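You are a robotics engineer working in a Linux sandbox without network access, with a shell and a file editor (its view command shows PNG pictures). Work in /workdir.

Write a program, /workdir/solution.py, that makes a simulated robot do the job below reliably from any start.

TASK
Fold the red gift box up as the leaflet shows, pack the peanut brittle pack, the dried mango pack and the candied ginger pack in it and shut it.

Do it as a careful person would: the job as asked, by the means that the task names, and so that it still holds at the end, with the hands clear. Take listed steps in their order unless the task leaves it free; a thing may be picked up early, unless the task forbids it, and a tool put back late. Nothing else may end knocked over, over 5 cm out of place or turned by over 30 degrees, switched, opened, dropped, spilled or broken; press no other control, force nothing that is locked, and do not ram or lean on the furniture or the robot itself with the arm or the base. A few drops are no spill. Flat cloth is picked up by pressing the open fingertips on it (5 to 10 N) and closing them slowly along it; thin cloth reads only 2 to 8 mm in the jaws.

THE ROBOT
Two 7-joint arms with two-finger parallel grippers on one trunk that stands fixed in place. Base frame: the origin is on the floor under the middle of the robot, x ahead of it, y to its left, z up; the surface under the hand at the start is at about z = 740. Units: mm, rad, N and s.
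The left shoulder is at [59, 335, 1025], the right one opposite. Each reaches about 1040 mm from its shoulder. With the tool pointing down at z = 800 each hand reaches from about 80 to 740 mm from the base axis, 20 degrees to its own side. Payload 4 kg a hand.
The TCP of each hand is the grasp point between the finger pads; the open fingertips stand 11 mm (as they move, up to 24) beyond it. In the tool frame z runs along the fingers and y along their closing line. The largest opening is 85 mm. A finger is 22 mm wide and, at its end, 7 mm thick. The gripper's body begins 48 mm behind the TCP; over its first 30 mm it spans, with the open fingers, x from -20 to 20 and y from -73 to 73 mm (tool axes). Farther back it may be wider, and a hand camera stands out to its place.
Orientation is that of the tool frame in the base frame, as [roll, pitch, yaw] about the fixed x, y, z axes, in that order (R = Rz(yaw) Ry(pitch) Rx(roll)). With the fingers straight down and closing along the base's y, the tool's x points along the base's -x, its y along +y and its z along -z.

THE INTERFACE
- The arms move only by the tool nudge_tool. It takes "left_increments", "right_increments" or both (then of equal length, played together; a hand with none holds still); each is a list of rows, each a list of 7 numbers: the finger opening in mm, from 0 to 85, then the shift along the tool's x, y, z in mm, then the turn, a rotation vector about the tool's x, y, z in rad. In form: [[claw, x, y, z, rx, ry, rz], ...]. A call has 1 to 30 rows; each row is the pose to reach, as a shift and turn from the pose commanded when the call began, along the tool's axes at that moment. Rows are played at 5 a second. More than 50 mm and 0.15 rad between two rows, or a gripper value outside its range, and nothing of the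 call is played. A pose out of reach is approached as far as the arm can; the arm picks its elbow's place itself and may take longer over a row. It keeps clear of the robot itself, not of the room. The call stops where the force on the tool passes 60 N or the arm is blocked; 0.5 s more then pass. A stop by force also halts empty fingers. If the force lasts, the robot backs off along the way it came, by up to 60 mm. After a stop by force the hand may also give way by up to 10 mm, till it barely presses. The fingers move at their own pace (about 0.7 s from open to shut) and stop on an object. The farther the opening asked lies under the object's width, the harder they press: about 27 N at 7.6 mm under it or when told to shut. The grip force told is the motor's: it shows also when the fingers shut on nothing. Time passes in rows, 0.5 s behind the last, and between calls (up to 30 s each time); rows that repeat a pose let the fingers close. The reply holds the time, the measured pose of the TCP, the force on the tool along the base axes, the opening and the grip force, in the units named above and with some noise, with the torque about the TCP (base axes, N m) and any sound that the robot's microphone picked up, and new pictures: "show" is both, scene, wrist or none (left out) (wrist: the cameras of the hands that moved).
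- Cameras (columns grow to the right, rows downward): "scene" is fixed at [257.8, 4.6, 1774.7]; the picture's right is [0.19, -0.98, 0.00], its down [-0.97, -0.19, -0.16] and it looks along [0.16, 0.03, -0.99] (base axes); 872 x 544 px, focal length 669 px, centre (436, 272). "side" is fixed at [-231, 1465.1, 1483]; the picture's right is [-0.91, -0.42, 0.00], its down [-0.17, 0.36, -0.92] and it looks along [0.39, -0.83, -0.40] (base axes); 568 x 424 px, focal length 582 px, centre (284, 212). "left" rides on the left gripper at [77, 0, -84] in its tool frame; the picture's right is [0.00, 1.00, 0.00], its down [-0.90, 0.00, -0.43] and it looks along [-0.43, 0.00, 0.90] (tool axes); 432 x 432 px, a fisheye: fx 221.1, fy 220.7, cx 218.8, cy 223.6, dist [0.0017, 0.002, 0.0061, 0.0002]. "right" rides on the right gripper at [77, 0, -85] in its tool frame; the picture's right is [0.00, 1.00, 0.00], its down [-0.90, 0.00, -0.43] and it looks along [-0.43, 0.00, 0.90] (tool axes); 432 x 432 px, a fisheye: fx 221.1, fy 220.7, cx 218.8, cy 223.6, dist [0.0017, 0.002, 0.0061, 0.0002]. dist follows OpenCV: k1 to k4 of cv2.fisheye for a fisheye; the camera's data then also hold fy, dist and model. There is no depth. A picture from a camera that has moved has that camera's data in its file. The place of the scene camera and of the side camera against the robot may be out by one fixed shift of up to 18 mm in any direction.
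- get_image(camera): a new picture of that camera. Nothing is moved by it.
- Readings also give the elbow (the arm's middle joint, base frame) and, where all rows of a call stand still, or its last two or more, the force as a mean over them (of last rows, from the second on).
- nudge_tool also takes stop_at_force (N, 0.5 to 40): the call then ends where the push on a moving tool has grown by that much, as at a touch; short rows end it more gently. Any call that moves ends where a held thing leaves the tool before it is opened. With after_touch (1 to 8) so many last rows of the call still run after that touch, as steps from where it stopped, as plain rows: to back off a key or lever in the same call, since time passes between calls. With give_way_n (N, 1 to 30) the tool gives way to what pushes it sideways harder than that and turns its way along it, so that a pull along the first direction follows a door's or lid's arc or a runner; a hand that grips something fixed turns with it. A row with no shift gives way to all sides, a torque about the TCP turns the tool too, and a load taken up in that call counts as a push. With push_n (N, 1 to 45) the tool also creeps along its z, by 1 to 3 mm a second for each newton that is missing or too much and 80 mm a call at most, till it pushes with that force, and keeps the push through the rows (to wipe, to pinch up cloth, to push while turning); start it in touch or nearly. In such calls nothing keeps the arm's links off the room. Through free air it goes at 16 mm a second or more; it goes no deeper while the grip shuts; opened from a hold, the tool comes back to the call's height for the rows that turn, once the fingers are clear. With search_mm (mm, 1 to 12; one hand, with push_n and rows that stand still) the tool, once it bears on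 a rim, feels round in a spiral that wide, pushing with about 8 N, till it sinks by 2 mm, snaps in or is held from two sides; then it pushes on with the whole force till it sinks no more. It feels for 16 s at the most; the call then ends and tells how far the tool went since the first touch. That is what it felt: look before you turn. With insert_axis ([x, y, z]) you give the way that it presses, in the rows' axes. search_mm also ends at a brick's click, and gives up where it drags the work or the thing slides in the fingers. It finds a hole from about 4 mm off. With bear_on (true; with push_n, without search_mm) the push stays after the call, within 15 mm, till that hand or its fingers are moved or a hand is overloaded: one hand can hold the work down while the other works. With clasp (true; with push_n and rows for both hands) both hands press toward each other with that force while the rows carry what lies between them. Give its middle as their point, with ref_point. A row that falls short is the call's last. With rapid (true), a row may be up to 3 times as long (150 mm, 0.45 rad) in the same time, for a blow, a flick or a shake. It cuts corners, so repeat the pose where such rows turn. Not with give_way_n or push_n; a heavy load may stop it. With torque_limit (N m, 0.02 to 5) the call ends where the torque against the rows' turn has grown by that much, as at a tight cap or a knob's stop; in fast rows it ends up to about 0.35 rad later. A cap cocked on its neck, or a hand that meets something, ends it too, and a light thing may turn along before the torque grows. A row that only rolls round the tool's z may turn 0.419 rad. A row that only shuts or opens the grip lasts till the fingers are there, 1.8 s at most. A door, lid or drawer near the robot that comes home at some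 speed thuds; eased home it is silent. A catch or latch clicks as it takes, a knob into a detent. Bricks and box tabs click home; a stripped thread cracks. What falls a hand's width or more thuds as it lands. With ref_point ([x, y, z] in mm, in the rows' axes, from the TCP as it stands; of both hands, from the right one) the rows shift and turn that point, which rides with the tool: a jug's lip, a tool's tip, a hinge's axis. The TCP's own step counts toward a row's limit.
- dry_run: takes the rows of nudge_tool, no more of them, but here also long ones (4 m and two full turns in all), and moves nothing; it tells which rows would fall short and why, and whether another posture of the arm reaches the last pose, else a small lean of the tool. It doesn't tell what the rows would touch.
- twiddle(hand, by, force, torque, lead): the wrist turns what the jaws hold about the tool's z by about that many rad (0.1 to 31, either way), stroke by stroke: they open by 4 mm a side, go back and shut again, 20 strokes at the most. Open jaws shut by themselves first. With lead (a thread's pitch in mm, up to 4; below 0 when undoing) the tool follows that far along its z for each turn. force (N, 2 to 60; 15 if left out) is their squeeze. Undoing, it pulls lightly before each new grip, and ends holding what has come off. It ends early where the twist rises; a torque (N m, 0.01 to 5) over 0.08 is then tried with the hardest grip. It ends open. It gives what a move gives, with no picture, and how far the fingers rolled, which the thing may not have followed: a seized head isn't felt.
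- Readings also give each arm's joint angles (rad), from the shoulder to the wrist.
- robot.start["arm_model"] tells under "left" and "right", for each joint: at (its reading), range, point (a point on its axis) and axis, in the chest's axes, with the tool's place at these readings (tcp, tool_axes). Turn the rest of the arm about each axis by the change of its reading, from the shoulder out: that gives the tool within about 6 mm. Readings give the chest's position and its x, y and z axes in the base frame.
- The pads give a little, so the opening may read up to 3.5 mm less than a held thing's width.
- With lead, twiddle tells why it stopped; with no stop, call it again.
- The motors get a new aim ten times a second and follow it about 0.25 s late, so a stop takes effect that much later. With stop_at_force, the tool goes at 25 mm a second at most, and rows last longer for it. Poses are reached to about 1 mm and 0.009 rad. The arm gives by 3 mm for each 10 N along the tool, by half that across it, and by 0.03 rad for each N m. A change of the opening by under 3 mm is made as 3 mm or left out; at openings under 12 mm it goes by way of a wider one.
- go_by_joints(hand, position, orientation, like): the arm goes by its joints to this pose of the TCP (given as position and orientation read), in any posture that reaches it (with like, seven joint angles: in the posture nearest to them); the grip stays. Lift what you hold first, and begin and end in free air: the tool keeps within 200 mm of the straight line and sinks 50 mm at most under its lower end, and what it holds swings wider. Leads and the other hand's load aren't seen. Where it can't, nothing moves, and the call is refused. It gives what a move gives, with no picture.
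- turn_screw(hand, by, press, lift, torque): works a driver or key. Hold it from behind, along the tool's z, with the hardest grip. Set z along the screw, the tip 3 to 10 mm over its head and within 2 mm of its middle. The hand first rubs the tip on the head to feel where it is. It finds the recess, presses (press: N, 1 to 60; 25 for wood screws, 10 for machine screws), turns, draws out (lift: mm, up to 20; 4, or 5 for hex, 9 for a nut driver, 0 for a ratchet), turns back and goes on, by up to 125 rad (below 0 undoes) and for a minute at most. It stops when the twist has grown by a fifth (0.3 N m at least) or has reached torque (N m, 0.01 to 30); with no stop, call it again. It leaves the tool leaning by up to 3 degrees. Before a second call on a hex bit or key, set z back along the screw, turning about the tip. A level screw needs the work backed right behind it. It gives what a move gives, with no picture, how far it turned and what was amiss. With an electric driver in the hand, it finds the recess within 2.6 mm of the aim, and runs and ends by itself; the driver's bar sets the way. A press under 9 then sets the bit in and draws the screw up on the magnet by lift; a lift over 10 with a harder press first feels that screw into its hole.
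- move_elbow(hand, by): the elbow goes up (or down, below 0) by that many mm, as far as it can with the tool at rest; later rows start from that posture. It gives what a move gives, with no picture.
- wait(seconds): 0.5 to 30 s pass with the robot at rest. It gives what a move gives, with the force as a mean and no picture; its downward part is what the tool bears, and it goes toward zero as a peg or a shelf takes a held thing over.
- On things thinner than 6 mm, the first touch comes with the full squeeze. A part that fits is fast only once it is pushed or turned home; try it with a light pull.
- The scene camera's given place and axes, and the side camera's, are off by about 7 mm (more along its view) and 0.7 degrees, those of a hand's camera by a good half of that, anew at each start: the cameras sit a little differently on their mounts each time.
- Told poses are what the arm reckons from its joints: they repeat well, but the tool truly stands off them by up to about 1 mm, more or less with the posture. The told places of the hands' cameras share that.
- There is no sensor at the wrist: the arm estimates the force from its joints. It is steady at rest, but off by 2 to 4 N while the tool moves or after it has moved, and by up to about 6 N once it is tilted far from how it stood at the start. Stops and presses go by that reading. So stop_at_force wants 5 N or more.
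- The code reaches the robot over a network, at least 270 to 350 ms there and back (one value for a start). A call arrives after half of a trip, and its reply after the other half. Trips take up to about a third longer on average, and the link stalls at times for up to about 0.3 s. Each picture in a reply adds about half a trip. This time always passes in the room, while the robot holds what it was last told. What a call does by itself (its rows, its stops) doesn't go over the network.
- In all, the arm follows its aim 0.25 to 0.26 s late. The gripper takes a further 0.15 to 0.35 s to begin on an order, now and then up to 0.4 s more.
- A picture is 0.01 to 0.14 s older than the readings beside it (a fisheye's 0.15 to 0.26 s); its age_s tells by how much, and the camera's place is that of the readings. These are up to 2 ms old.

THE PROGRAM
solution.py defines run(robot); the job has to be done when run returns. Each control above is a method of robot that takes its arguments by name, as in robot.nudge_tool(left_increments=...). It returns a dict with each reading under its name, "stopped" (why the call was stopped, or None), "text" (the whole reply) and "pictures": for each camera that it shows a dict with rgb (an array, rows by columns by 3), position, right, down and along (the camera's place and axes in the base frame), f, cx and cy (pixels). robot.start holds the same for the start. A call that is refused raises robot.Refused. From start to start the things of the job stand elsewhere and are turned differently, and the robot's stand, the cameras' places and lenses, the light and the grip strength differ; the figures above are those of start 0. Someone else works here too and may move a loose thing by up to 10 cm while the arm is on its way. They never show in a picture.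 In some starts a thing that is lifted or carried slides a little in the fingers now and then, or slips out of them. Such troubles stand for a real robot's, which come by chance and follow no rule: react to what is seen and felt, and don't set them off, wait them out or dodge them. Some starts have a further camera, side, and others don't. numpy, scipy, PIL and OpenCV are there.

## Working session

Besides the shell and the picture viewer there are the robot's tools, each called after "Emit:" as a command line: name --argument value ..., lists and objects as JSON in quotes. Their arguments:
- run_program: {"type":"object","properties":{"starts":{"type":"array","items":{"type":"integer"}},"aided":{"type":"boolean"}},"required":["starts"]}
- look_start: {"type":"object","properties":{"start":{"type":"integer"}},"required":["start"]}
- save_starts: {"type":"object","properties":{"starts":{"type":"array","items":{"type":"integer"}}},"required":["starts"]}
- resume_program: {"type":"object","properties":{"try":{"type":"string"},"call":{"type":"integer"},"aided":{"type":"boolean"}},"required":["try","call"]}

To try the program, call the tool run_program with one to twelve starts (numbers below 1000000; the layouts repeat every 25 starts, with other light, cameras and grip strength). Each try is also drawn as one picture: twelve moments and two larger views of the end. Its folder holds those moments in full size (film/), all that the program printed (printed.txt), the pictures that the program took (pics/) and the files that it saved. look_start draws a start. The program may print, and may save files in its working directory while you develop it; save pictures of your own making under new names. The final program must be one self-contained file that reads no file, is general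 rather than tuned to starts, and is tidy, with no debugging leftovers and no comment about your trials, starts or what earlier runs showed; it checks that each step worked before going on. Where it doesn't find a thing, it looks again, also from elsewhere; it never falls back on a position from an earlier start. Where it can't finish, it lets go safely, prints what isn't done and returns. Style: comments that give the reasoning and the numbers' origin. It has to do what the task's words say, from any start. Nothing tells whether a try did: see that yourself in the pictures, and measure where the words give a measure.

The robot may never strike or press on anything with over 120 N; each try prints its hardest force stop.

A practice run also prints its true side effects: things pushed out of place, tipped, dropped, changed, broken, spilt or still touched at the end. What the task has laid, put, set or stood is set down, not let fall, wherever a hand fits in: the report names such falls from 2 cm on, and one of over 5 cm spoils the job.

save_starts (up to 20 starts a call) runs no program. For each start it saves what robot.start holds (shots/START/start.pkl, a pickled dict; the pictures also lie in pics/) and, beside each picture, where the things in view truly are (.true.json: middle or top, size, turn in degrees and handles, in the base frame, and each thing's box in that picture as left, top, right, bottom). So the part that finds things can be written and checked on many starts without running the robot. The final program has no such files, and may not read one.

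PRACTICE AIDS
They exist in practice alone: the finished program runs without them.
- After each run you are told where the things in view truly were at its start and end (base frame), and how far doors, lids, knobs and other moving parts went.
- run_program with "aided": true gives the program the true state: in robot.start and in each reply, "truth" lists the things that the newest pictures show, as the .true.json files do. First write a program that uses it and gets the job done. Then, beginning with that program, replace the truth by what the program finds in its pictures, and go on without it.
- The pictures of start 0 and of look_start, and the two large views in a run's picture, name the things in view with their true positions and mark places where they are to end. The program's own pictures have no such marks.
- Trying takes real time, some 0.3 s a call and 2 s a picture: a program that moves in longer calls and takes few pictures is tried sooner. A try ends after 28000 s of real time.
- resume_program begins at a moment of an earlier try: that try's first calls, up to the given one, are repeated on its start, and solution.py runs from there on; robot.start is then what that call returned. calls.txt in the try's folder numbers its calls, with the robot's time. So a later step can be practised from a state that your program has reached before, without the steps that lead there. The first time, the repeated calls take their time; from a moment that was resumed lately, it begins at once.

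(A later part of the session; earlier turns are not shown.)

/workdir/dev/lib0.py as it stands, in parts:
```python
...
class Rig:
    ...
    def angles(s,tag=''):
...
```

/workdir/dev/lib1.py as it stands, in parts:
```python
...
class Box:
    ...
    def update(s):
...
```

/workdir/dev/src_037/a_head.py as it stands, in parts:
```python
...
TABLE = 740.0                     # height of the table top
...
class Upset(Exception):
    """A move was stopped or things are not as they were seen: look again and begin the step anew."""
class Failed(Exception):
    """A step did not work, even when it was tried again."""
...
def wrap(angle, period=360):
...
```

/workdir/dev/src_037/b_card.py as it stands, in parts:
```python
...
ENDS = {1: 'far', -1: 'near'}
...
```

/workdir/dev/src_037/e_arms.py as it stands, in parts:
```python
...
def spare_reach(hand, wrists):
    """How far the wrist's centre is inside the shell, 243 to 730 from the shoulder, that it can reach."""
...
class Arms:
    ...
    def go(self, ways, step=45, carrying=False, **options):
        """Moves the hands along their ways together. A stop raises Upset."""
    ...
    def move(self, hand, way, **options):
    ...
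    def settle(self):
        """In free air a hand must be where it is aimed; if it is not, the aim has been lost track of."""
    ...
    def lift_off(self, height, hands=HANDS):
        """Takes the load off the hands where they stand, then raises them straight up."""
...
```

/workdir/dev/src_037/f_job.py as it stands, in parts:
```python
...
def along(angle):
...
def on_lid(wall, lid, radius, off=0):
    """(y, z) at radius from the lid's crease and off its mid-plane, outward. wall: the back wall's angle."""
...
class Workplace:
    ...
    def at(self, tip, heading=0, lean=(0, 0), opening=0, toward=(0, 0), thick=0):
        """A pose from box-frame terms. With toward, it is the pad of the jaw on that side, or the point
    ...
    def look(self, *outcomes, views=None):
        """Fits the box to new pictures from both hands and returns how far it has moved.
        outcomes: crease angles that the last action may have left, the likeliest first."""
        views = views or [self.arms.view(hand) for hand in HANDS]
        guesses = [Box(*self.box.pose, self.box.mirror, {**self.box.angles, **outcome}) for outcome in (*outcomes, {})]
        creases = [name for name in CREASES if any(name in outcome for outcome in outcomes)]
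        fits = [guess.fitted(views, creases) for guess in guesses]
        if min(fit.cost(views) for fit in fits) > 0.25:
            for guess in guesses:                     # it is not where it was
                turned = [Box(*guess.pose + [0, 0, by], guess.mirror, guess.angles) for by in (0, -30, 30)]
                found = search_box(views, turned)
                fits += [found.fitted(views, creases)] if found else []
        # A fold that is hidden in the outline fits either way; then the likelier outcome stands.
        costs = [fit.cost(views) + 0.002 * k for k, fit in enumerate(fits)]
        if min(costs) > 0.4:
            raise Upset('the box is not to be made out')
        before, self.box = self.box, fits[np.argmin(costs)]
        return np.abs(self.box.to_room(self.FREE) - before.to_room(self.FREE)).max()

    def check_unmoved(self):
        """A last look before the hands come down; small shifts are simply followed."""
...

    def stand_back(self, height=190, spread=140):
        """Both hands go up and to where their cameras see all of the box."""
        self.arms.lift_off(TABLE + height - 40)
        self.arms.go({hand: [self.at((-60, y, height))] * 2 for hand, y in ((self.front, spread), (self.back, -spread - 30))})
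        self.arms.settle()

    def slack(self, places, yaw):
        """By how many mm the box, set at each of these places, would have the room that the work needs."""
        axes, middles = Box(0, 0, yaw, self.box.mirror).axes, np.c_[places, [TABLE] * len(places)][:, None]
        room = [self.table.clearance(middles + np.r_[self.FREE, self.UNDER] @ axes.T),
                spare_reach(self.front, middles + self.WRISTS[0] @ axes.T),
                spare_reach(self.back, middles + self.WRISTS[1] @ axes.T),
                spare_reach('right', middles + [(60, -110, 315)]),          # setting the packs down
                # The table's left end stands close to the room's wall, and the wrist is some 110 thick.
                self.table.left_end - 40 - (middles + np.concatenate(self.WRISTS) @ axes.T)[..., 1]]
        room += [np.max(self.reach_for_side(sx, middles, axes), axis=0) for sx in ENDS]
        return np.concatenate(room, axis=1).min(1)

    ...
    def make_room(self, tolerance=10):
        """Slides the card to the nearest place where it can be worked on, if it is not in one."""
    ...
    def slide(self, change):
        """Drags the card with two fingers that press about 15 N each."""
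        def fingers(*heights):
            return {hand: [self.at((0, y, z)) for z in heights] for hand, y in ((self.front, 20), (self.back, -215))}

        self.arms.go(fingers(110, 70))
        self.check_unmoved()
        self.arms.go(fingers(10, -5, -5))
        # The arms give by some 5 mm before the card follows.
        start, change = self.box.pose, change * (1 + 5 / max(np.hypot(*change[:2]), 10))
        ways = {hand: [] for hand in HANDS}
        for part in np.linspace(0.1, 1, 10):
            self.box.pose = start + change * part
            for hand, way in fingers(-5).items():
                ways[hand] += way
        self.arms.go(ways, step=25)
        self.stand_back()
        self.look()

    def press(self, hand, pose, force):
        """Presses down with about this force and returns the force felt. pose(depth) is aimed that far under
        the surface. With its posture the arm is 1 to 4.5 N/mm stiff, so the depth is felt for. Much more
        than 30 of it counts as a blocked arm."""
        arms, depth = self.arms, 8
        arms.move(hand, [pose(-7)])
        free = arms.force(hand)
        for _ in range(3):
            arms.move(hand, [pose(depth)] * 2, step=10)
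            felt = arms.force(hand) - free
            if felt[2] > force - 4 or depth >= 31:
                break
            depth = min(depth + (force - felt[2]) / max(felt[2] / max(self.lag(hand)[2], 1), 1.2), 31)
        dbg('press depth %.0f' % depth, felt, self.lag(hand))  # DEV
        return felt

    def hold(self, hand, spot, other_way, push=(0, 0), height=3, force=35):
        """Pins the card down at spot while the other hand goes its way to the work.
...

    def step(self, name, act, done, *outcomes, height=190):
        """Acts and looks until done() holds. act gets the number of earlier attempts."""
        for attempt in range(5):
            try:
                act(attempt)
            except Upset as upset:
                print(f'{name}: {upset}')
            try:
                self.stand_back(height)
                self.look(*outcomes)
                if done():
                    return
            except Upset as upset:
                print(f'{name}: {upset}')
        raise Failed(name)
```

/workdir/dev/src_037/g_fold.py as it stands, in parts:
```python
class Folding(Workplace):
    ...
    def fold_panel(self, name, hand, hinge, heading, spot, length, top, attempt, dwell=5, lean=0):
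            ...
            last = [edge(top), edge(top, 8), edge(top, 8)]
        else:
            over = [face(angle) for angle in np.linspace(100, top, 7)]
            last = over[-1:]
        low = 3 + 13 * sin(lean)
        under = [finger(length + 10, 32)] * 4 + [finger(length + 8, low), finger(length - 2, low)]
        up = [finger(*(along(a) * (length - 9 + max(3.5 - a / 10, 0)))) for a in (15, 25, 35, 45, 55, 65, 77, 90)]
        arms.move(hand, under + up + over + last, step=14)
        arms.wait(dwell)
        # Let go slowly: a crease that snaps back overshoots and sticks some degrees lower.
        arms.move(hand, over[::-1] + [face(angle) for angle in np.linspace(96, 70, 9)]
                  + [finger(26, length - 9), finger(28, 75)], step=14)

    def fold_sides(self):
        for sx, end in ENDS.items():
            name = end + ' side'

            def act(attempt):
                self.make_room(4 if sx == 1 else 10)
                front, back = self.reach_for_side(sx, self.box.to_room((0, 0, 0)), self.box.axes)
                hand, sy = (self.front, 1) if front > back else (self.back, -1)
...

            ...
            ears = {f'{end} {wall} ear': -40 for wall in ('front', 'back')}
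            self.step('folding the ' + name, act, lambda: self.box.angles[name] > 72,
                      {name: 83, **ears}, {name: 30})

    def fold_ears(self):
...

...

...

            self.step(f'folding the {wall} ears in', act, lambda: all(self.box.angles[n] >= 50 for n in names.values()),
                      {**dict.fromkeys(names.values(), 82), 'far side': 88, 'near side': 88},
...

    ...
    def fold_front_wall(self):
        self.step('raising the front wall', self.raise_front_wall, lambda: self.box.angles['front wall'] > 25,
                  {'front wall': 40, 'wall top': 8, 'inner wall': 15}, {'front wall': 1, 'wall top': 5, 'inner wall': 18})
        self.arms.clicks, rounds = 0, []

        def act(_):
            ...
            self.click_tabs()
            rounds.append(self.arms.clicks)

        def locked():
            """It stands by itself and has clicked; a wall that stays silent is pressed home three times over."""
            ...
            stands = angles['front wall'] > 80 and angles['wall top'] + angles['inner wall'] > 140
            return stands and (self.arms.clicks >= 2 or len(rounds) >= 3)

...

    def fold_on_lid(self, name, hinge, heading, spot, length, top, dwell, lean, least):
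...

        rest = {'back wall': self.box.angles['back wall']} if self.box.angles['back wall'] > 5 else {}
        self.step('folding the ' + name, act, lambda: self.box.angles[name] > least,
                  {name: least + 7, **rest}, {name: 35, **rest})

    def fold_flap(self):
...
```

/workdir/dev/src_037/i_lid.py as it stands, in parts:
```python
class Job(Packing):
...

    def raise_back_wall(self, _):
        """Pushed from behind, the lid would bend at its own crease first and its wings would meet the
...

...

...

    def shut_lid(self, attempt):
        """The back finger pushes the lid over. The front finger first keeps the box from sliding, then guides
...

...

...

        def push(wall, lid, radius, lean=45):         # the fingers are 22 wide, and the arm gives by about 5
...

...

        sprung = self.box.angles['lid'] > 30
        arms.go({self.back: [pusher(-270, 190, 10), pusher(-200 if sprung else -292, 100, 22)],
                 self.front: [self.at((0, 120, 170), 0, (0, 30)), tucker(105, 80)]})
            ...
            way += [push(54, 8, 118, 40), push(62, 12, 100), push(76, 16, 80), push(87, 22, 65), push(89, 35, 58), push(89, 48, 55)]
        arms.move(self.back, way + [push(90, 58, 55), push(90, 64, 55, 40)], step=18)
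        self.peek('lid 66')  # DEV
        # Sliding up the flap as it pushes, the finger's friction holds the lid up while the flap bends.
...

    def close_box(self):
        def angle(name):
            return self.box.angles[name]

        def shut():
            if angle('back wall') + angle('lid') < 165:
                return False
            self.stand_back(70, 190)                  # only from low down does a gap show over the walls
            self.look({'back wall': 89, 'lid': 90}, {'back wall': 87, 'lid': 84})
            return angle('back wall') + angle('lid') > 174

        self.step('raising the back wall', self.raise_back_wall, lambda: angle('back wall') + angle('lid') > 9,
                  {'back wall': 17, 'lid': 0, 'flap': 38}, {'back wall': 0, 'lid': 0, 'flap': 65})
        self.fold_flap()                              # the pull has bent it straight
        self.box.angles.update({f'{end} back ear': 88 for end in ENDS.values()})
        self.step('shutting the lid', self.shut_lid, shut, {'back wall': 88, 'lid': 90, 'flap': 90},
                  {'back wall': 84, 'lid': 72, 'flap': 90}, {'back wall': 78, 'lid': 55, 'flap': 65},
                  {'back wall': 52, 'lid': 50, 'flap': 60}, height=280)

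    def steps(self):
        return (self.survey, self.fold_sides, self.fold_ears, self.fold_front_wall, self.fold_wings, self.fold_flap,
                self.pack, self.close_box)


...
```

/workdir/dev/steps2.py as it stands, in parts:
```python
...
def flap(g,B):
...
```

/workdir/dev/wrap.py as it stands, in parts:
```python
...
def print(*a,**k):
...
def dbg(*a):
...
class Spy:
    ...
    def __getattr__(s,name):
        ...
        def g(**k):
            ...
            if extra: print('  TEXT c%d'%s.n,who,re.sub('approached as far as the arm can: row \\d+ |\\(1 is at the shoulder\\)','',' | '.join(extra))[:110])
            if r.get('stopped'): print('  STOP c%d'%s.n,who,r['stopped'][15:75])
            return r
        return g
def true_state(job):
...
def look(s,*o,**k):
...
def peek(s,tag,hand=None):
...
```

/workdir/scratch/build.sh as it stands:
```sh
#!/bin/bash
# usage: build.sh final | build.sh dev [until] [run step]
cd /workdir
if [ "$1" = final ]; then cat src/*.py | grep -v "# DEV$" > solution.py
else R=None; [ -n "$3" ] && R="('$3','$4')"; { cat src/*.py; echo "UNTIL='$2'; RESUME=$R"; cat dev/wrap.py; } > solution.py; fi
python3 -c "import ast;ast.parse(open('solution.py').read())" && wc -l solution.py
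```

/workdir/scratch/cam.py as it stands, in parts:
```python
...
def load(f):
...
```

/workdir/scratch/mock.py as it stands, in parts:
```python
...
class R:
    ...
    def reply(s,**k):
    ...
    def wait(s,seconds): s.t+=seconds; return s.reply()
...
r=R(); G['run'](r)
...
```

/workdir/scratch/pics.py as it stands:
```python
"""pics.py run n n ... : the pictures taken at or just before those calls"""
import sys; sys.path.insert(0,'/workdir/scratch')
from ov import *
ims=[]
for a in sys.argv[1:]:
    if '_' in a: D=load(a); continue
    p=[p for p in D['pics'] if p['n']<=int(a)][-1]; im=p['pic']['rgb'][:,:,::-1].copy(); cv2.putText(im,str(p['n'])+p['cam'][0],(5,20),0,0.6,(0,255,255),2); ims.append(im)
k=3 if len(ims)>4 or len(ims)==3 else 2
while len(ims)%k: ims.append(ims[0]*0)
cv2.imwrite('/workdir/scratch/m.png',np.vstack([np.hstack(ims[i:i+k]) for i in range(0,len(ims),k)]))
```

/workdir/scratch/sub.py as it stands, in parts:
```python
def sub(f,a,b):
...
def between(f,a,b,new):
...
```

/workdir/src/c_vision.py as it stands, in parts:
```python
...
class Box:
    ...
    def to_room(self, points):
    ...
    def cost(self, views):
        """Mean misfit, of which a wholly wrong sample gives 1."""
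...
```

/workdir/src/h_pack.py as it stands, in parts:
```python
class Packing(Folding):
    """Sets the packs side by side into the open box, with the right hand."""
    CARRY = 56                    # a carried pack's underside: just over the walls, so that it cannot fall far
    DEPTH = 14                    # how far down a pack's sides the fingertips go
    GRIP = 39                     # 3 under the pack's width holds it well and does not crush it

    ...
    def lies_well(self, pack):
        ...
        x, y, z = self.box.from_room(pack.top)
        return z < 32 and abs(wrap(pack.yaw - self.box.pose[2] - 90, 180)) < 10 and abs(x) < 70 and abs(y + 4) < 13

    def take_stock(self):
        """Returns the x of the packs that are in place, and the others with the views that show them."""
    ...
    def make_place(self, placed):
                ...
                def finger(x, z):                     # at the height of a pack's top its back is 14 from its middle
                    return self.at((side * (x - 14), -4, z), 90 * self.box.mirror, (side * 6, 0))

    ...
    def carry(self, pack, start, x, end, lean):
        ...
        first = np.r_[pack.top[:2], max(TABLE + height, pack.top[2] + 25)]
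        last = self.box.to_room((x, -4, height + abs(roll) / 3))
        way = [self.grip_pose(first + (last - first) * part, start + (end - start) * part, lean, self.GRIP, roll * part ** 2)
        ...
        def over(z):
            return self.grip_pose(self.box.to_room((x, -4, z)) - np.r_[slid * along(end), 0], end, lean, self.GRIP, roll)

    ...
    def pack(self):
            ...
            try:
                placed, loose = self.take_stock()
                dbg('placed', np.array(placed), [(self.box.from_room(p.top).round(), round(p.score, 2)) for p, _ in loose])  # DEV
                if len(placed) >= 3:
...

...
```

```bash
cd /workdir && grep -H -E "was moved|not where|slipped|not in the fingers" runs/03[2-8]*/log.txt | cut -c1-140; echo; grep -H -E " mv([1-9][0-9]+) " runs/03[67]*/log.txt | cut -c6-120; sed -n 318,328p runs/037_start16/calls.txt; python3 scratch/pics.py 037_start16 321 324 325 331
```

```text
runs/033_start3/log.txt:shutting the lid: the box was moved
runs/033_start3/log.txt:shutting the lid: the box was moved
runs/033_start3/log.txt:shutting the lid: the box was moved
runs/033_start3/log.txt:shutting the lid: the box was moved
runs/033_start5/log.txt:locking the front wall: the box was moved
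runs/036_start2/log.txt:packing: the pack is not where it was seen
runs/036_start20/log.txt:packing: the pack is not where it was seen
runs/037_start2/log.txt:shutting the lid: the box was moved
runs/037_start21/log.txt:packing: the pack is not in the fingers
runs/037_start21/log.txt:packing: the pack is not in the fingers
runs/037_start21/log.txt:packing: the pack is not in the fingers
runs/037_start21/log.txt:packing: the pack is not in the fingers
runs/037_start21/log.txt:packing: the pack is not in the fingers
runs/037_start21/log.txt:packing: the pack is not in the fingers
runs/037_start21/log.txt:packing: the pack is not in the fingers
runs/037_start21/log.txt:packing: the pack is not in the fingers
runs/037_start21/log.txt:packing: the pack is not in the fingers

036_start0/log.txt: c177 t347 cost0.01 mv15 e0.5,0.2,0.0 fw=89/89 wt=82/89 iw=97/90 Ffe=90/90 Nfe=90/90
036_start13/log.txt: c24 t49 cost0.01 mv32 e0.3,1.2,0.5 
036_start13/log.txt: c227 t448 cost0.01 mv12 e-1.2,0.4,0.7 Fwg=95
036_start13/log.txt: c296 t581 cost0.02 mv26 e-1.3,-0.0,0.6 
036_start2/log.txt: c24 t55 cost0.02 mv32 e1.1,0.4,-0.1 
036_start2/log.txt: c269 t526 cost0.02 mv13 e-1.2,-1.7,0.6 Nwg=96/92
036_start20/log.txt: c188 t356 cost0.00 mv10 e-1.0,1.5,0.1 fw=88/89 wt=83/93 iw=97/86 Ffe=90/90 Nfe=89/90
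036_start20/log.txt: c230 t441 cost0.01 mv10 e-2.5,0.2,0.7 Nwg=96/94
036_start21/log.txt: c24 t52 cost0.01 mv16 e-0.1,-0.8,0.3 
036_start21/log.txt: c276 t537 cost0.02 mv64 e-1.1,-0.7,0.2 
036_start22/log.txt: c24 t54 cost0.01 mv122 e-0.7,0.6,-0.3 
036_start22/log.txt: c33 t66 cost0.01 mv108 e-0.5,0.5,-0.4 
036_start22/log.txt: c42 t79 cost0.01 mv77 e-0.3,0.5,-0.4 
036_start22/log.txt: c71 t135 cost0.02 mv65 e-0.2,0.5,-0.6 
036_start22/log.txt: c80 t149 cost0.01 mv49 e-0.3,0.5,-0.3 
036_start22/log.txt: c250 t451 cost0.12 mv11 e5.6,2.9,-1.1 
037_start13/log.txt: c24 t49 cost0.01 mv24 e0.5,1.3,0.4 
037_start13/log.txt: c270 t532 cost0.06 mv29 e7.5,-4.4,-3.9 
037_start13/log.txt: c279 t550 cost0.04 mv28 e0.9,0.8,0.5 
037_start13/log.txt: c390 t774 cost0.02 mv13 e-0.1,2.3 wt=83/88 iw=97/91 bw=18 L=63/63 fl=60/74 Ns=90/92 Nwg=96/102
037_start13/log.txt: c411 t810 cost0.02 mv10 e0.2,1.0,-0.7 bw=92/84 L=61/70 fl=93/68 Nbe=88/89
037_start13/log.txt: c423 t835 cost0.02 mv105 e-2.2,2.4 bw=58/50 L=53/60 fl=82/71
037_start13/log.txt: c435 t860 cost0.02 mv85 e-1.2,0.6,0.1 bw=41/46 L=66/61 fl=26/73
037_start13/log.txt: c447 t885 cost0.02 mv113 e-0.2,2.1 bw=49/46 L=58/60 fl=78/73
037_start16/log.txt: c24 t52 cost0.01 mv23 e0.9,0.0,-0.1 
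037_start16/log.txt: c322 t652 cost0.05 mv28 e8.7,21.5,-1.6 
037_start16/log.txt: c378 t768 cost0.00 mv32 e4.7,-0.7 Fbe=88/89
037_start18/log.txt: c24 t51 cost0.01 mv18 e0.6,0.0,0.1 
037_start18/log.txt: c33 t64 cost0.01 mv10 e0.8,-0.2,0.1 
037_start18/log.txt: c399 t779 cost0.02 mv67 e-1.4,-0.7 wt=83/87 iw=97/92 bw=22 L=60/63 fl=99/79 Fwg=101/102 Nwg=98
037_start18/log.txt: c420 t817 cost0.02 mv16 e0.7,-4.8,0.4 bw=79/84 L=74/70 fl=73/73 Nbe=88/89
037_start18/log.txt: c429 t840 cost0.02 mv38 e0.9,-8.8,0.0 bw=72/83 L=74/64
037_start18/log.txt: c454 t888 cost0.02 mv14 e0.1,0.2,-0.9 bw=88/86 L=79/82 fl=67/92 Nwg=98/110
037_start18/log.txt: c460 t898 cost0.05 mv10 e1.0,-3.6,1.1 
037_start18/log.txt: c466 t913 cost0.02 mv31 e0.7,-4.1,0.1 bw=80/84 L=72/68 fl=77/79 Nwg=98/104
037_start2/log.txt: c24 t53 cost0.02 mv26 e0.5,0.2,0.0 
037_start2/log.txt: c376 t768 cost0.04 mv27 e0.8,-1.0 bw=17 L=63/63 fl=91/76 Fwg=96/102 Ns=90/92 Nbe=88/87 Nwg=98/1
037_start2/log.txt: c397 t806 cost0.04 mv13 e0.6,-2.6 bw=80/84 L=73/69 fl=69/71
037_start2/log.txt: c409 t831 cost0.04 mv102 e-4.0,1.1 bw=58/49 L=51/60
037_start2/log.txt: c412 t838 cost0.06 mv15 e-5.1,8.1,2.0 
037_start2/log.txt: c416 t845 cost0.04 mv17 e-3.9,-1.3 fl=82/74
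037_start2/log.txt: c428 t873 cost0.03 mv30 e-0.6,0.8 wt=83/87 iw=97/92 L=62/60 fl=72/76
037_start21/log.txt: c24 t52 cost0.01 mv13 e-0.1,-0.6,0.1 
037_start21/log.txt: c271 t514 cost0.02 mv144 e3.4,-25.3,-2.2 Fbe=82/101
037_start21/log.txt: c279 t532 cost0.00 mv127 e0.9,-0.3,-0.4 Fbe=82/82
037_start4/log.txt: c24 t49 cost0.03 mv19 e0.1,1.0,-0.2 
037_start5/log.txt: c24 t51 cost0.01 mv15 e-0.4,0.7,-0.2 
037_start5/log.txt: c229 t423 cost0.00 mv12 e-0.6,1.8,0.0 fw=88/89 wt=88/89 iw=103/90
037_start9/log.txt: c24 t50 cost0.01 mv34 e0.7,0.3,0.1 
037_start9/log.txt: c185 t345 cost0.00 mv15 e0.7,2.0,-0.1 fw=88/89 wt=82/89 iw=97/90 Ffe=90/90 Nfe=90/90
037_start9/log.txt: c272 t508 cost0.07 mv98 e-0.7,36.3,23.9 Fbe=82/85
037_start9/log.txt: c281 t526 cost0.01 mv162 e2.2,-0.9,-0.3 Fbe=82/102
318 649.4 s nudge_tool
319 650.9 s nudge_tool
320 652.2 s nudge_tool
321 652.6 s get_image
322 653.1 s get_image
323 655.9 s nudge_tool
324 659.9 s nudge_tool
325 660.3 s get_image
326 660.9 s get_image
327 667.0 s wait
328 672.6 s nudge_tool
```

View /workdir/scratch/m.png

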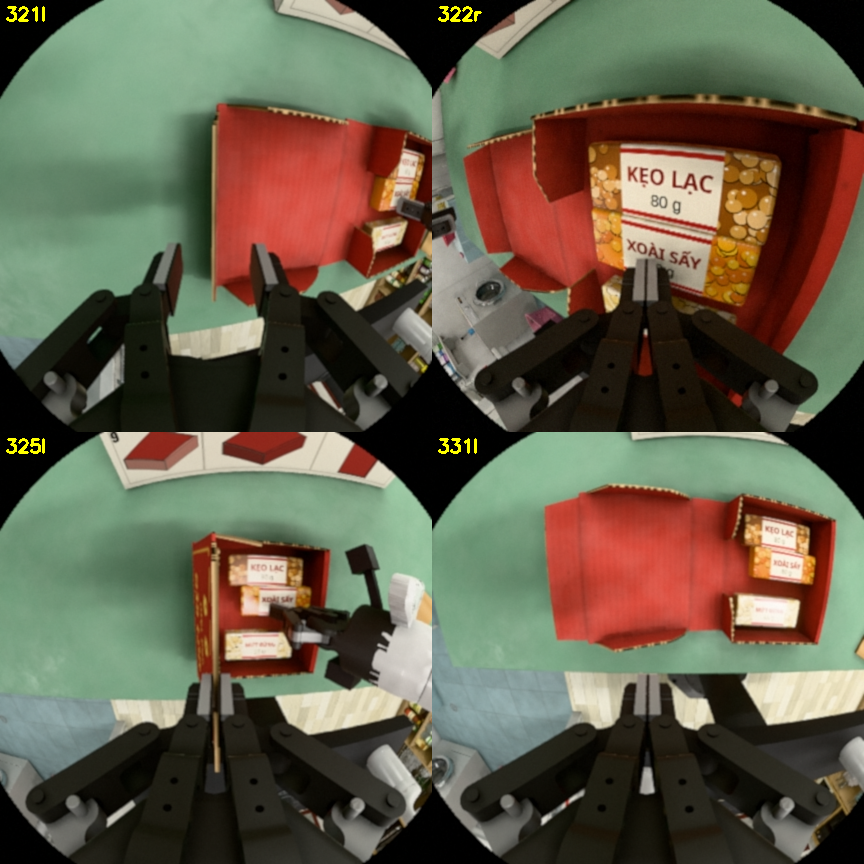

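```bash
cd /workdir && cp -r src dev/src_pre039 && PYTHONPATH=scratch python3 - <<'EOF'
from sub import *
F='src/f_job.py'
between(F,"    def stand_back(self","    def slack(self",'''    def stand_back(self, height=190, spread=140, lean=0):
        """Both hands go up and to where their cameras see all of the box."""
        self.arms.lift_off(TABLE + height - 40)
        self.arms.go({self.front: [self.at((-60, spread, height), 0, (0, lean))] * 2,
                      self.back: [self.at((-60, -spread - 30, height), 0, (0, -lean))] * 2})
        self.arms.settle()

    def review(self, *outcomes, height=190):
        """Stands back and looks; if the box is not made out, once more from higher up."""
        self.stand_back(height)
        try:
            self.look(*outcomes)
        except Upset:
            self.stand_back(300, 170)
            self.look(*outcomes)

''')
sub(F,'''        """Drags the card with two fingers that press about 15 N each."""
        def fingers(*heights):
            return {hand: [self.at((0, y, z)) for z in heights] for hand, y in ((self.front, 20), (self.back, -215))}
''','''        """Drags the card with two fingers that press about 15 N each: on the lid, and on the base or, once
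        that may hold packs, on top of the front wall."""
        spots = {self.front: (70.6, 48) if self.box.angles['front wall'] > 80 else (20, 0), self.back: (-205, 0)}

        def fingers(*heights):
            return {hand: [self.at((0, y, rise + z)) for z in heights] for hand, (y, rise) in spots.items()}
''')
sub(F,'''        self.arms.go(ways, step=25)
        self.stand_back()
        self.look()
''','''        self.arms.go(ways, step=25)
        self.box.angles.update({'back wall': 0, 'lid': 0})
        self.review()
''')
sub(F,'''the depth is felt for. Much more
        than 30 of it counts as a blocked arm."""''','''the depth is felt for. An arm that
        is held back by 30 counts as blocked."""''')
sub(F,"depth >= 31:","depth >= 27:")
sub(F,"1.2), 31)","1.2), 27)")
between(F,"    def step(self, name",None,'''    def step(self, name, act, done, *outcomes, height=190):
        """Acts and looks until done holds, five times at most. Both are told the number of attempts so far."""
        for attempt in range(6):
            try:
                if attempt:
                    self.review(*outcomes, height=height)
                if done(attempt):
                    return
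                if attempt < 5:
                    act(attempt)
            except Upset as upset:
                print(f'{name}: {upset}')
        raise Failed(name)
''')
sub(F,'''        costs = [fit.cost(views) + 0.002 * k for k, fit in enumerate(fits)]
''','''        # Only an ear can bend backward without going through the table.
        costs = [fit.cost(views) + 0.002 * k + 0.1 * any(fit.angles[name] < -20 for name in creases if 'ear' != name[-3:])
                 for k, fit in enumerate(fits)]
''')
G='src/g_fold.py'
sub(G,"lambda: self.box.angles[name] > 72","lambda _: self.box.angles[name] > 72")
sub(G,"act, lambda: all(","act, lambda _: all(")
sub(G,"self.raise_front_wall, lambda: self","self.raise_front_wall, lambda _: self")
sub(G,"        self.arms.clicks, rounds = 0, []\n","        self.arms.clicks = 0\n")
sub(G,"            rounds.append(self.arms.clicks)\n","")
sub(G,"def locked():","def locked(attempts):")
sub(G,"len(rounds) >= 3","attempts >= 3")
sub(G,'''        rest = {'back wall': self.box.angles['back wall']} if self.box.angles['back wall'] > 5 else {}
        self.step('folding the ' + name, act, lambda: self.box.angles[name] > least,
                  {name: least + 7, **rest}, {name: 35, **rest})
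''','''        # After three attempts a springy crease will take no more; 8 short of the mark still does.
        self.step('folding the ' + name, act, lambda attempts: self.box.angles[name] > least - 8 * (attempts > 2),
                  {name: least + 7}, {name: 35})
''')
sub(G,'''        arms.wait(dwell)
''','''        if 'wing' in name: self.peek('bent', hand)  # DEV
        arms.wait(dwell)
''')
sub(G,'''                  + [finger(26, length - 9), finger(28, 75)], step=14)
''','''                  + [finger(26, length - 9), finger(28, 75)], step=14)
        if 'wing' in name: self.peek('let go', hand)  # DEV
''')
L='src/i_lid.py'
between(L,"    def raise_back_wall","    def shut_lid",'''    def lid_rise(self):
        """The angle at which the lid's end stands, as seen from the back wall's crease."""
        return self.box.angles['back wall'] + 0.74 * self.box.angles['lid']

    def on_flap(self, rise, lean, opening=0, up=14, pull=0):
        """The pose for holding the flap, with the fingertips up from its crease."""
        return self.at((0, *(on_lid(rise, 0, 137.9 + pull) + up * along(90 - lean))), 0, (0, lean), opening)

    def way_to_flap(self, *heights):
        lean = np.clip(self.lid_rise() + self.box.angles['flap'] - 90, -20, 10)
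        return [self.on_flap(self.lid_rise(), lean, 44, up) for up in heights]

    def pinch_flap(self, hand):
        pose, = self.way_to_flap(14)
        self.arms.move(hand, [pose] + [np.r_[pose[:6], 0]] * 6, step=25)
        if self.arms.reply[hand + '_opening'] < 1.5:
            raise Upset('the flap is not in the fingers')

    def let_go_flap(self, hand, lean):
        self.arms.move(hand, [self.on_flap(16, lean, opening) for opening in (0, 8, 8, 15, 15, 30, 30, 60, 60)]
                       + [self.on_flap(16, lean, 60, 80)], step=25)

    def raise_back_wall(self, _):
        """Pushed from behind, the lid would bend at its own crease first and its wings would meet the
        ears. So the back wall's crease is broken beforehand, by pulling the lid up taut by its flap."""
        arms, hand = self.arms, self.back
        self.make_room(20)
        self.hold(self.front, (0, -15), self.way_to_flap(120, 70), height=23, force=12)
        self.pinch_flap(hand)
        arms.move(hand, [self.on_flap(rise, -5, pull=3) for rise in np.linspace(self.lid_rise(), 88, 15)], step=25)
        self.peek('lifted', hand)  # DEV
        arms.wait(5)
        arms.move(hand, [self.on_flap(rise, np.interp(rise, [20, 84], [-15, -5])) for rise in np.linspace(84, 20, 11)], step=25)
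        self.let_go_flap(hand, -15)

    def refold_flap(self, _):
        """The pull has bent the flap straight. Pinning the lid down would undo the back wall's fold, so the flap
        is gripped and tipped over to 130. The hand has to lean far for that, which only the left one can."""
        arms, ends = self.arms, self.box.to_room([(0, 0, 0), (0, -255, 0)])
        arms.go({'left': self.way_to_flap(120, 70), 'right': [np.array([400, ends[:, 1].min() - 380, 980, 0, 0, 0, 0])]})
        self.check_unmoved()
        self.pinch_flap('left')
        arms.move('left', [self.on_flap(*pose) for pose in np.linspace((self.lid_rise(), -10), (14, 54), 12)])
        self.peek('refolded', 'left')  # DEV
        arms.wait(4)
        arms.move('left', [self.on_flap(15, lean) for lean in np.linspace(46, 2, 7)])
        self.let_go_flap('left', 0)

''')
between(L,"    def close_box","    def steps",'''    def close_box(self):
        def act(_):
            if self.box.angles['lid'] < 30:
                self.step('raising the back wall', self.raise_back_wall, lambda _: self.lid_rise() > 9,
                          {'back wall': 22, 'lid': 0, 'flap': 38}, {'back wall': 0, 'lid': 0, 'flap': 65})
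                self.step('folding the flap again', self.refold_flap, lambda _: self.box.angles['flap'] > 57,
                          {'back wall': 18, 'lid': 2, 'flap': 68}, {'back wall': 20, 'lid': 0, 'flap': 38})
            self.shut_lid()

        def shut(_):
            if self.box.angles['back wall'] + self.box.angles['lid'] < 160:
                return False
            self.stand_back(60, 170, 25)              # only from low down does a gap show over the walls
            self.look({'back wall': 89, 'lid': 91}, {'back wall': 87, 'lid': 82})
            return self.box.angles['back wall'] + self.box.angles['lid'] > 175

        self.step('shutting the lid', act, shut, {'back wall': 88, 'lid': 90, 'flap': 90},
                  {'back wall': 84, 'lid': 72, 'flap': 90}, {'back wall': 78, 'lid': 55, 'flap': 65},
                  {'back wall': 52, 'lid': 50, 'flap': 60}, {'back wall': 18, 'lid': 5, 'flap': 65}, height=280)

''')
sub(L,"def shut_lid(self, attempt):","def shut_lid(self):")
sub(L,"        sprung = self.box.angles['lid'] > 30\n","        sprung = self.box.angles['lid'] >= 30\n")
sub(L,'''        arms.move(self.back, way + [push(90, 58, 55), push(90, 64, 55, 40)], step=18)
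''','''        if not sprung: arms.move(self.back, way[:7], step=18); self.peek('bw 48'); arms.move(self.back, way[7:10], step=18); self.peek('bw 76'); way = way[10:]  # DEV
        arms.move(self.back, way + [push(90, 58, 55), push(90, 64, 55, 40)], step=18)
        self.box.angles.update({f'{end} back ear': 88 for end in ENDS.values()})
''')
P='src/h_pack.py'
sub(P,"    CARRY = 56 ","    CARRY = 61 ")
sub(P,"    DEPTH = 14 ","    ROW = -7                      # the packs' y: 10 from the back ears and 11 from where the flap swings in\n    DEPTH = 14 ")
sub(P,"abs(y + 4) < 13","y < self.ROW + 12")
sub(P,"(side * (x - 14), -4, z)","(side * (x - 14), self.ROW, z)")
sub(P,"self.box.to_room((x, -4, height","self.box.to_room((x, self.ROW, height")
sub(P,"self.box.to_room((x, -4, z))","self.box.to_room((x, self.ROW, z))")
W='dev/wrap.py'
sub(W,"if r.get('stopped'): print('  STOP c%d'%s.n,who,r['stopped'][15:75])","""if r.get('stopped'):
                print('  STOP c%d'%s.n,who,r['stopped'][15:75])
                if 'held thing' not in r['stopped']: dbg('STOP c%d'%s.n,r['text'])""")
EOF
scratch/build.sh dev none; for s in 2 20 13 21; do python3 scratch/mock.py $s 2>&1 | tail -8 | cut -c1-700; done
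```

```text
1407 solution.py
box [337.1 224.1   3.8] -1 board [ 363.9 -155.9  769.2] e None slack -104
 slide [337.1 224.1   3.8] [ 48.   30.  -19.2] slack -104
placed [-53.   7.  49.]
DONE
end c387 t679 elbow (0, '') end 785.0

t 679.0 {}
box [345.2 205.2  -9.3] 1 board [ 323.2 -219.4  769.1] e None slack -36
 slide [345.2 205.2  -9.3] [48.   0.   0.1] slack -36
placed [-53.   7.  49.]
DONE
end c389 t687 elbow (0, '') end 686.0

t 686.5999999999998 {}
box [431.   93.4   8.4] -1 board [ 556.7 -404.3  765.4] e None slack -45
 slide [431.   93.4   8.4] [ 40. -20. -17.] slack -45
placed [-53.   7.  49.]
DONE
end c387 t670 elbow (0, '') end 590.0

t 669.8000000000002 {}
Traceback (most recent call last):
  File "/workdir/scratch/mock.py", line 8, in <module>
    D=pickle.load(open(f'/workdir/runs/031_start{S}/data.pkl','rb')); pics=[d for d in D if d['cam']!='scene']
                  ~~~~^^^^^^^^^^^^^^^^^^^^^^^^^^^^^^^^^^^^^^^^^^^^^
FileNotFoundError: [Errno 2] No such file or directory: '/workdir/runs/031_start21/data.pkl'
```

```bash
cd /workdir && PYTHONPATH=scratch python3 - <<'EOF'
from sub import *
L='src/i_lid.py'
between(L,"    def way_to_flap","    def let_go_flap",'''    def way_to_flap(self, *heights):
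        """The flap leans outward by 20 to 30; the open jaws leave room for what the hand leans less."""
        return [self.on_flap(self.lid_rise(), -10, 50, up) for up in heights]

    def pinch_flap(self, hand):
        self.arms.move(hand, self.way_to_flap(14) + [self.on_flap(self.lid_rise(), -10)] * 6, step=25)
        if self.arms.reply[hand + '_opening'] < 1.5:
            raise Upset('the flap is not in the fingers')

''')
F='src/f_job.py'
sub(F,"        self.arms.go(fingers(110, 70))\n","        self.stand_back()\n        self.arms.go(fingers(110, 70))\n")
sub(F,"""          # setting the packs down
""","""          # setting the packs down
                spare_reach('left', middles + axes @ (0, -325, 440)),       # folding the flap again
""")
P='src/h_pack.py'
sub(P,"                placed, loose = self.take_stock()\n","                self.make_room(25)\n                placed, loose = self.take_stock()\n")
EOF
python3 - <<'EOF'
import json,glob,numpy as np
for s in range(25):
    T={}
    for f in glob.glob(f'/workdir/shots/{s}/**/*.true.json',recursive=True):
        d=json.load(open(f)); d=d if isinstance(d,list) else d.get('things',d)
        for t in d: T[t['name']]=t
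    b=T['red gift box']; fl=T.get('red gift box lid flap') or T.get('red gift box lid'); bd=T.get('sweets board')
    c=np.array(b['centre']); p=np.array(fl.get('pivot',fl.get('centre'))); u=(p-c)[:2]; u/=np.linalg.norm(u)
    w=np.r_[c[:2]+325*u,1180]; print(s,np.round(c[:2]),'dir',np.round(u,2),'board',np.round(bd['centre'][:2]) if bd else None,'left spare %.0f'%(730-np.linalg.norm(w-[59,335,1025])))
EOF
```

```text
0 [404. 297.] dir [ 0.08 -1.  ] board [ 459. -213.] left spare 190
1 [509. 187.] dir [ 0.36 -0.93] board None left spare -11Traceback (most recent call last):
  File "<stdin>", line 8, in <module>
AttributeError: 'NoneType' object has no attribute 'get'
```

```bash
cd /workdir && python3 - <<'EOF'
import json,glob,numpy as np
for s in range(25):
    T={}
    for f in glob.glob(f'/workdir/shots/{s}/**/*.true.json',recursive=True):
        d=json.load(open(f)); d=d if isinstance(d,list) else d.get('things',d)
        for t in d: T[t['name']]=t
    b=T['red gift box']; c=np.array(b['centre']); u=None
    for n,sg in (('lid flap',1),('lid',1),('back wall',1),('front wall',-1)):
        t=T.get('red gift box '+n)
        if t: u=sg*(np.array(t.get('pivot',t.get('centre')))-c)[:2]; u/=np.linalg.norm(u); break
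    bd=T.get('sweets board')
    if u is None: print(s,c); continue
    w=np.r_[c[:2]+325*u,1180]; print(s,np.round(c[:2]),'dir',np.round(u,2),'board',np.round(bd['centre'][:2]) if bd else None,'left spare %.0f'%(730-np.linalg.norm(w-[59,335,1025])))
EOF
grep -H -E "^box|^ slide" runs/03[67]*/log.txt | cut -c6-110
```

```text
0 [404. 297.] dir [ 0.08 -1.  ] board [ 459. -213.] left spare 190
1 [509. 187.] dir [ 0.36 -0.93] board None left spare -11
2 [337. 224.] dir [-0.07  1.  ] board [ 363. -157.] left spare 362
3 [492. 104.] dir [-0.02 -1.  ] board [ 539. -338.] left spare 13
4 [354. 330.] dir [-0.02  1.  ] board [ 329. -164.] left spare 271
5 [461. 304.] dir [-0.02 -1.  ] board [ 508. -180.] left spare 175
6 [449. 204.] dir [ 0.23 -0.97] board [ 416. -224.] left spare 67
7 [465. 237.] dir [-0.29 -0.96] board None left spare 192
8 [399. 265.] dir [-0.3  -0.95] board [ 398. -219.] left spare 254
9 [393. 239.] dir [-0.3  -0.95] board [ 444. -217.] left spare 236
10 [408. 193.] dir [ 0.08 -1.  ] board [ 436. -269.] left spare 113
11 [508. 188.] dir [ 0.35 -0.94] board [ 443. -239.] left spare -8
12 [476. 207.] dir [-0.32 -0.95] board [ 508. -257.] left spare 172
13 [432.  92.] dir [-0.15  0.99] board [ 555. -404.] left spare 362
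14 [436. 214.] dir [-0.34 -0.94] board [ 442. -201.] left spare 203
15 [481. 146.] dir [ 0.2  -0.98] board [ 469. -330.] left spare 10
16 [502. 254.] dir [0.13 0.99] board [ 477. -202.] left spare 166
17 [434. 312.] dir [-0.19 -0.98] board [ 420. -138.] left spare 242
18 [389. 187.] dir [ 0.01 -1.  ] board [ 337. -305.] left spare 131
19 [492. 180.] dir [ 0.05 -1.  ] board [ 513. -275.] left spare 56
20 [345. 207.] dir [-0.16 -0.99] board [ 322. -219.] left spare 201
21 [612. 246.] dir [-0.03 -1.  ] board [ 576. -259.] left spare 30
22 [378. 314.] dir [ 0.55 -0.84] board [ 409. -161.] left spare 133
23 [348. 150.] dir [ 0.27 -0.96] board None left spare 86
24 [452. 236.] dir [-0.28 -0.96] board [ 413. -175.] left spare 197
036_start0/log.txt:box [404.2 296.8   4.4] 1 board [ 450.1 -210.   766.2] e [-0.2  0.2  0.1] slack -9
036_start0/log.txt: slide [404.2 296.8   4.4] [20.   0.  -1.4] slack -9
036_start13/log.txt:box [431.   93.4   8.3] -1 board [ 555.8 -402.9  768.3] e [0.3 1.3 0.2] slack -46
036_start13/log.txt: slide [431.   93.4   8.3] [ 32. -50. -23.] slack -46
036_start2/log.txt:box [337.  224.1   3.7] -1 board [ 363.8 -155.9  769. ] e [ 0.3  0.1 -0.1] slack -104
036_start2/log.txt: slide [337.  224.1   3.7] [ 48.   20.  -19.1] slack -104
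036_start20/log.txt:box [345.4 205.2  -9.3] 1 board [ 323.1 -219.1  769.6] e [-1.1  1.3  0.3] slack -36
036_start20/log.txt: slide [345.4 205.2  -9.3] [ 48.  -10.    0.1] slack -36
036_start21/log.txt:box [612.7 246.4  -2. ] 1 board [ 575.3 -259.1  768.6] e [-0.2 -0.4  0.1] slack -71
036_start21/log.txt: slide [612.7 246.4  -2. ] [-56.  -40.   -4.1] slack -71
036_start22/log.txt:box [378.3 312.5  33.4] 1 board [ 411.5 -161.2  769. ] e [ 0.8  1.3 -0.3] slack -77
036_start22/log.txt: slide [378.3 312.5  33.4] [ 20.   10.  -27.4] slack -77
036_start22/log.txt: slide [399.4 322.9  22.1] [  0.    0.  -16.1] slack -45
036_start22/log.txt: slide [400.2 321.9  16.4] [  0.    0.  -10.4] slack -22
036_start22/log.txt: slide [400.  320.5  14.3] [ 0.   0.  -8.3] slack -11
036_start22/log.txt: slide [400.4 320.4  13. ] [ 0.  0. -7.] slack -6
037_start13/log.txt:box [431.   93.3   8.4] -1 board [ 556.3 -403.5  767.5] e [0.3 1.3 0.2] slack -45
037_start13/log.txt: slide [431.   93.3   8.4] [ 40. -20. -17.] slack -45
037_start16/log.txt:box [501.4 254.5  -7.1] -1 board [ 477.3 -203.1  768.5] e [ 1.  -0.2  0.2] slack -62
037_start16/log.txt: slide [501.4 254.5  -7.1] [  24.  -130.    10.4] slack -62
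037_start18/log.txt:box [388.4 187.    0.5] 1 board [ 336.9 -303.8  769.1] e [ 0.9 -0.   0.2] slack -21
037_start18/log.txt: slide [388.4 187.    0.5] [-12.  -40.   -9.5] slack -21
037_start18/log.txt: slide [377.  150.4  -7.5] [  0.  -50.    1.4] slack -3
037_start2/log.txt:box [336.9 224.1   3.8] -1 board [ 364.  -155.5  769.8] e [ 0.3  0.1 -0. ] slack -104
037_start2/log.txt: slide [336.9 224.1   3.8] [ 48.   30.  -19.1] slack -104
037_start21/log.txt:box [612.4 246.5  -1.9] 1 board [ 576.  -259.1  769.3] e [ 0.1 -0.5 -0. ] slack -72
037_start21/log.txt: slide [612.4 246.5  -1.9] [-56.  -40.   -4.3] slack -72
037_start4/log.txt:box [353.8 330.7   1. ] -1 board [ 332.2 -162.7  771.7] e [-0.   0.4  0.1] slack -88
037_start4/log.txt: slide [353.8 330.7   1. ] [ 36.  -90.  -15.9] slack -88
037_start5/log.txt:box [461.1 303.2  -1. ] 1 board [ 508.4 -181.3  768.7] e [-0.4  1.   0.1] slack -22
037_start5/log.txt: slide [461.1 303.2  -1. ] [-32.  -10.    0.8] slack -22
037_start9/log.txt:box [391.3 238.3 -17.1] 1 board [ 443.4 -218.1  767.9] e [0.9 1.3 0. ] slack -6
037_start9/log.txt: slide [391.3 238.3 -17.1] [-8.  20.  10.9] slack -6
037_start9/log.txt: slide [330.5 404.7  22.1] [  56.  -150.   -28.3] slack -121
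037_start9/log.txt: slide [330.2 404.1  22.1] [  56.  -150.   -28.4] slack -120
037_start9/log.txt: slide [330.6 405.   22. ] [  56.  -150.   -28.3] slack -121
037_start9/log.txt: slide [330.9 405.1  22.1] [  56.  -150.   -28.4] slack -121
037_start9/log.txt: slide [331.  405.1  21.8] [  56. -150.  -28.] slack -122
```

```bash
cd /workdir && scratch/build.sh dev none; for s in 2 20; do python3 scratch/mock.py $s 2>&1 | tail -4 | cut -c1-500; done
```

```text
1409 solution.py
DONE
end c388 t680 elbow (0, '') end 785.0

t 680.4999999999999 {}
DONE
end c390 t688 elbow (0, '') end 686.0

t 688.0999999999996 {}
```

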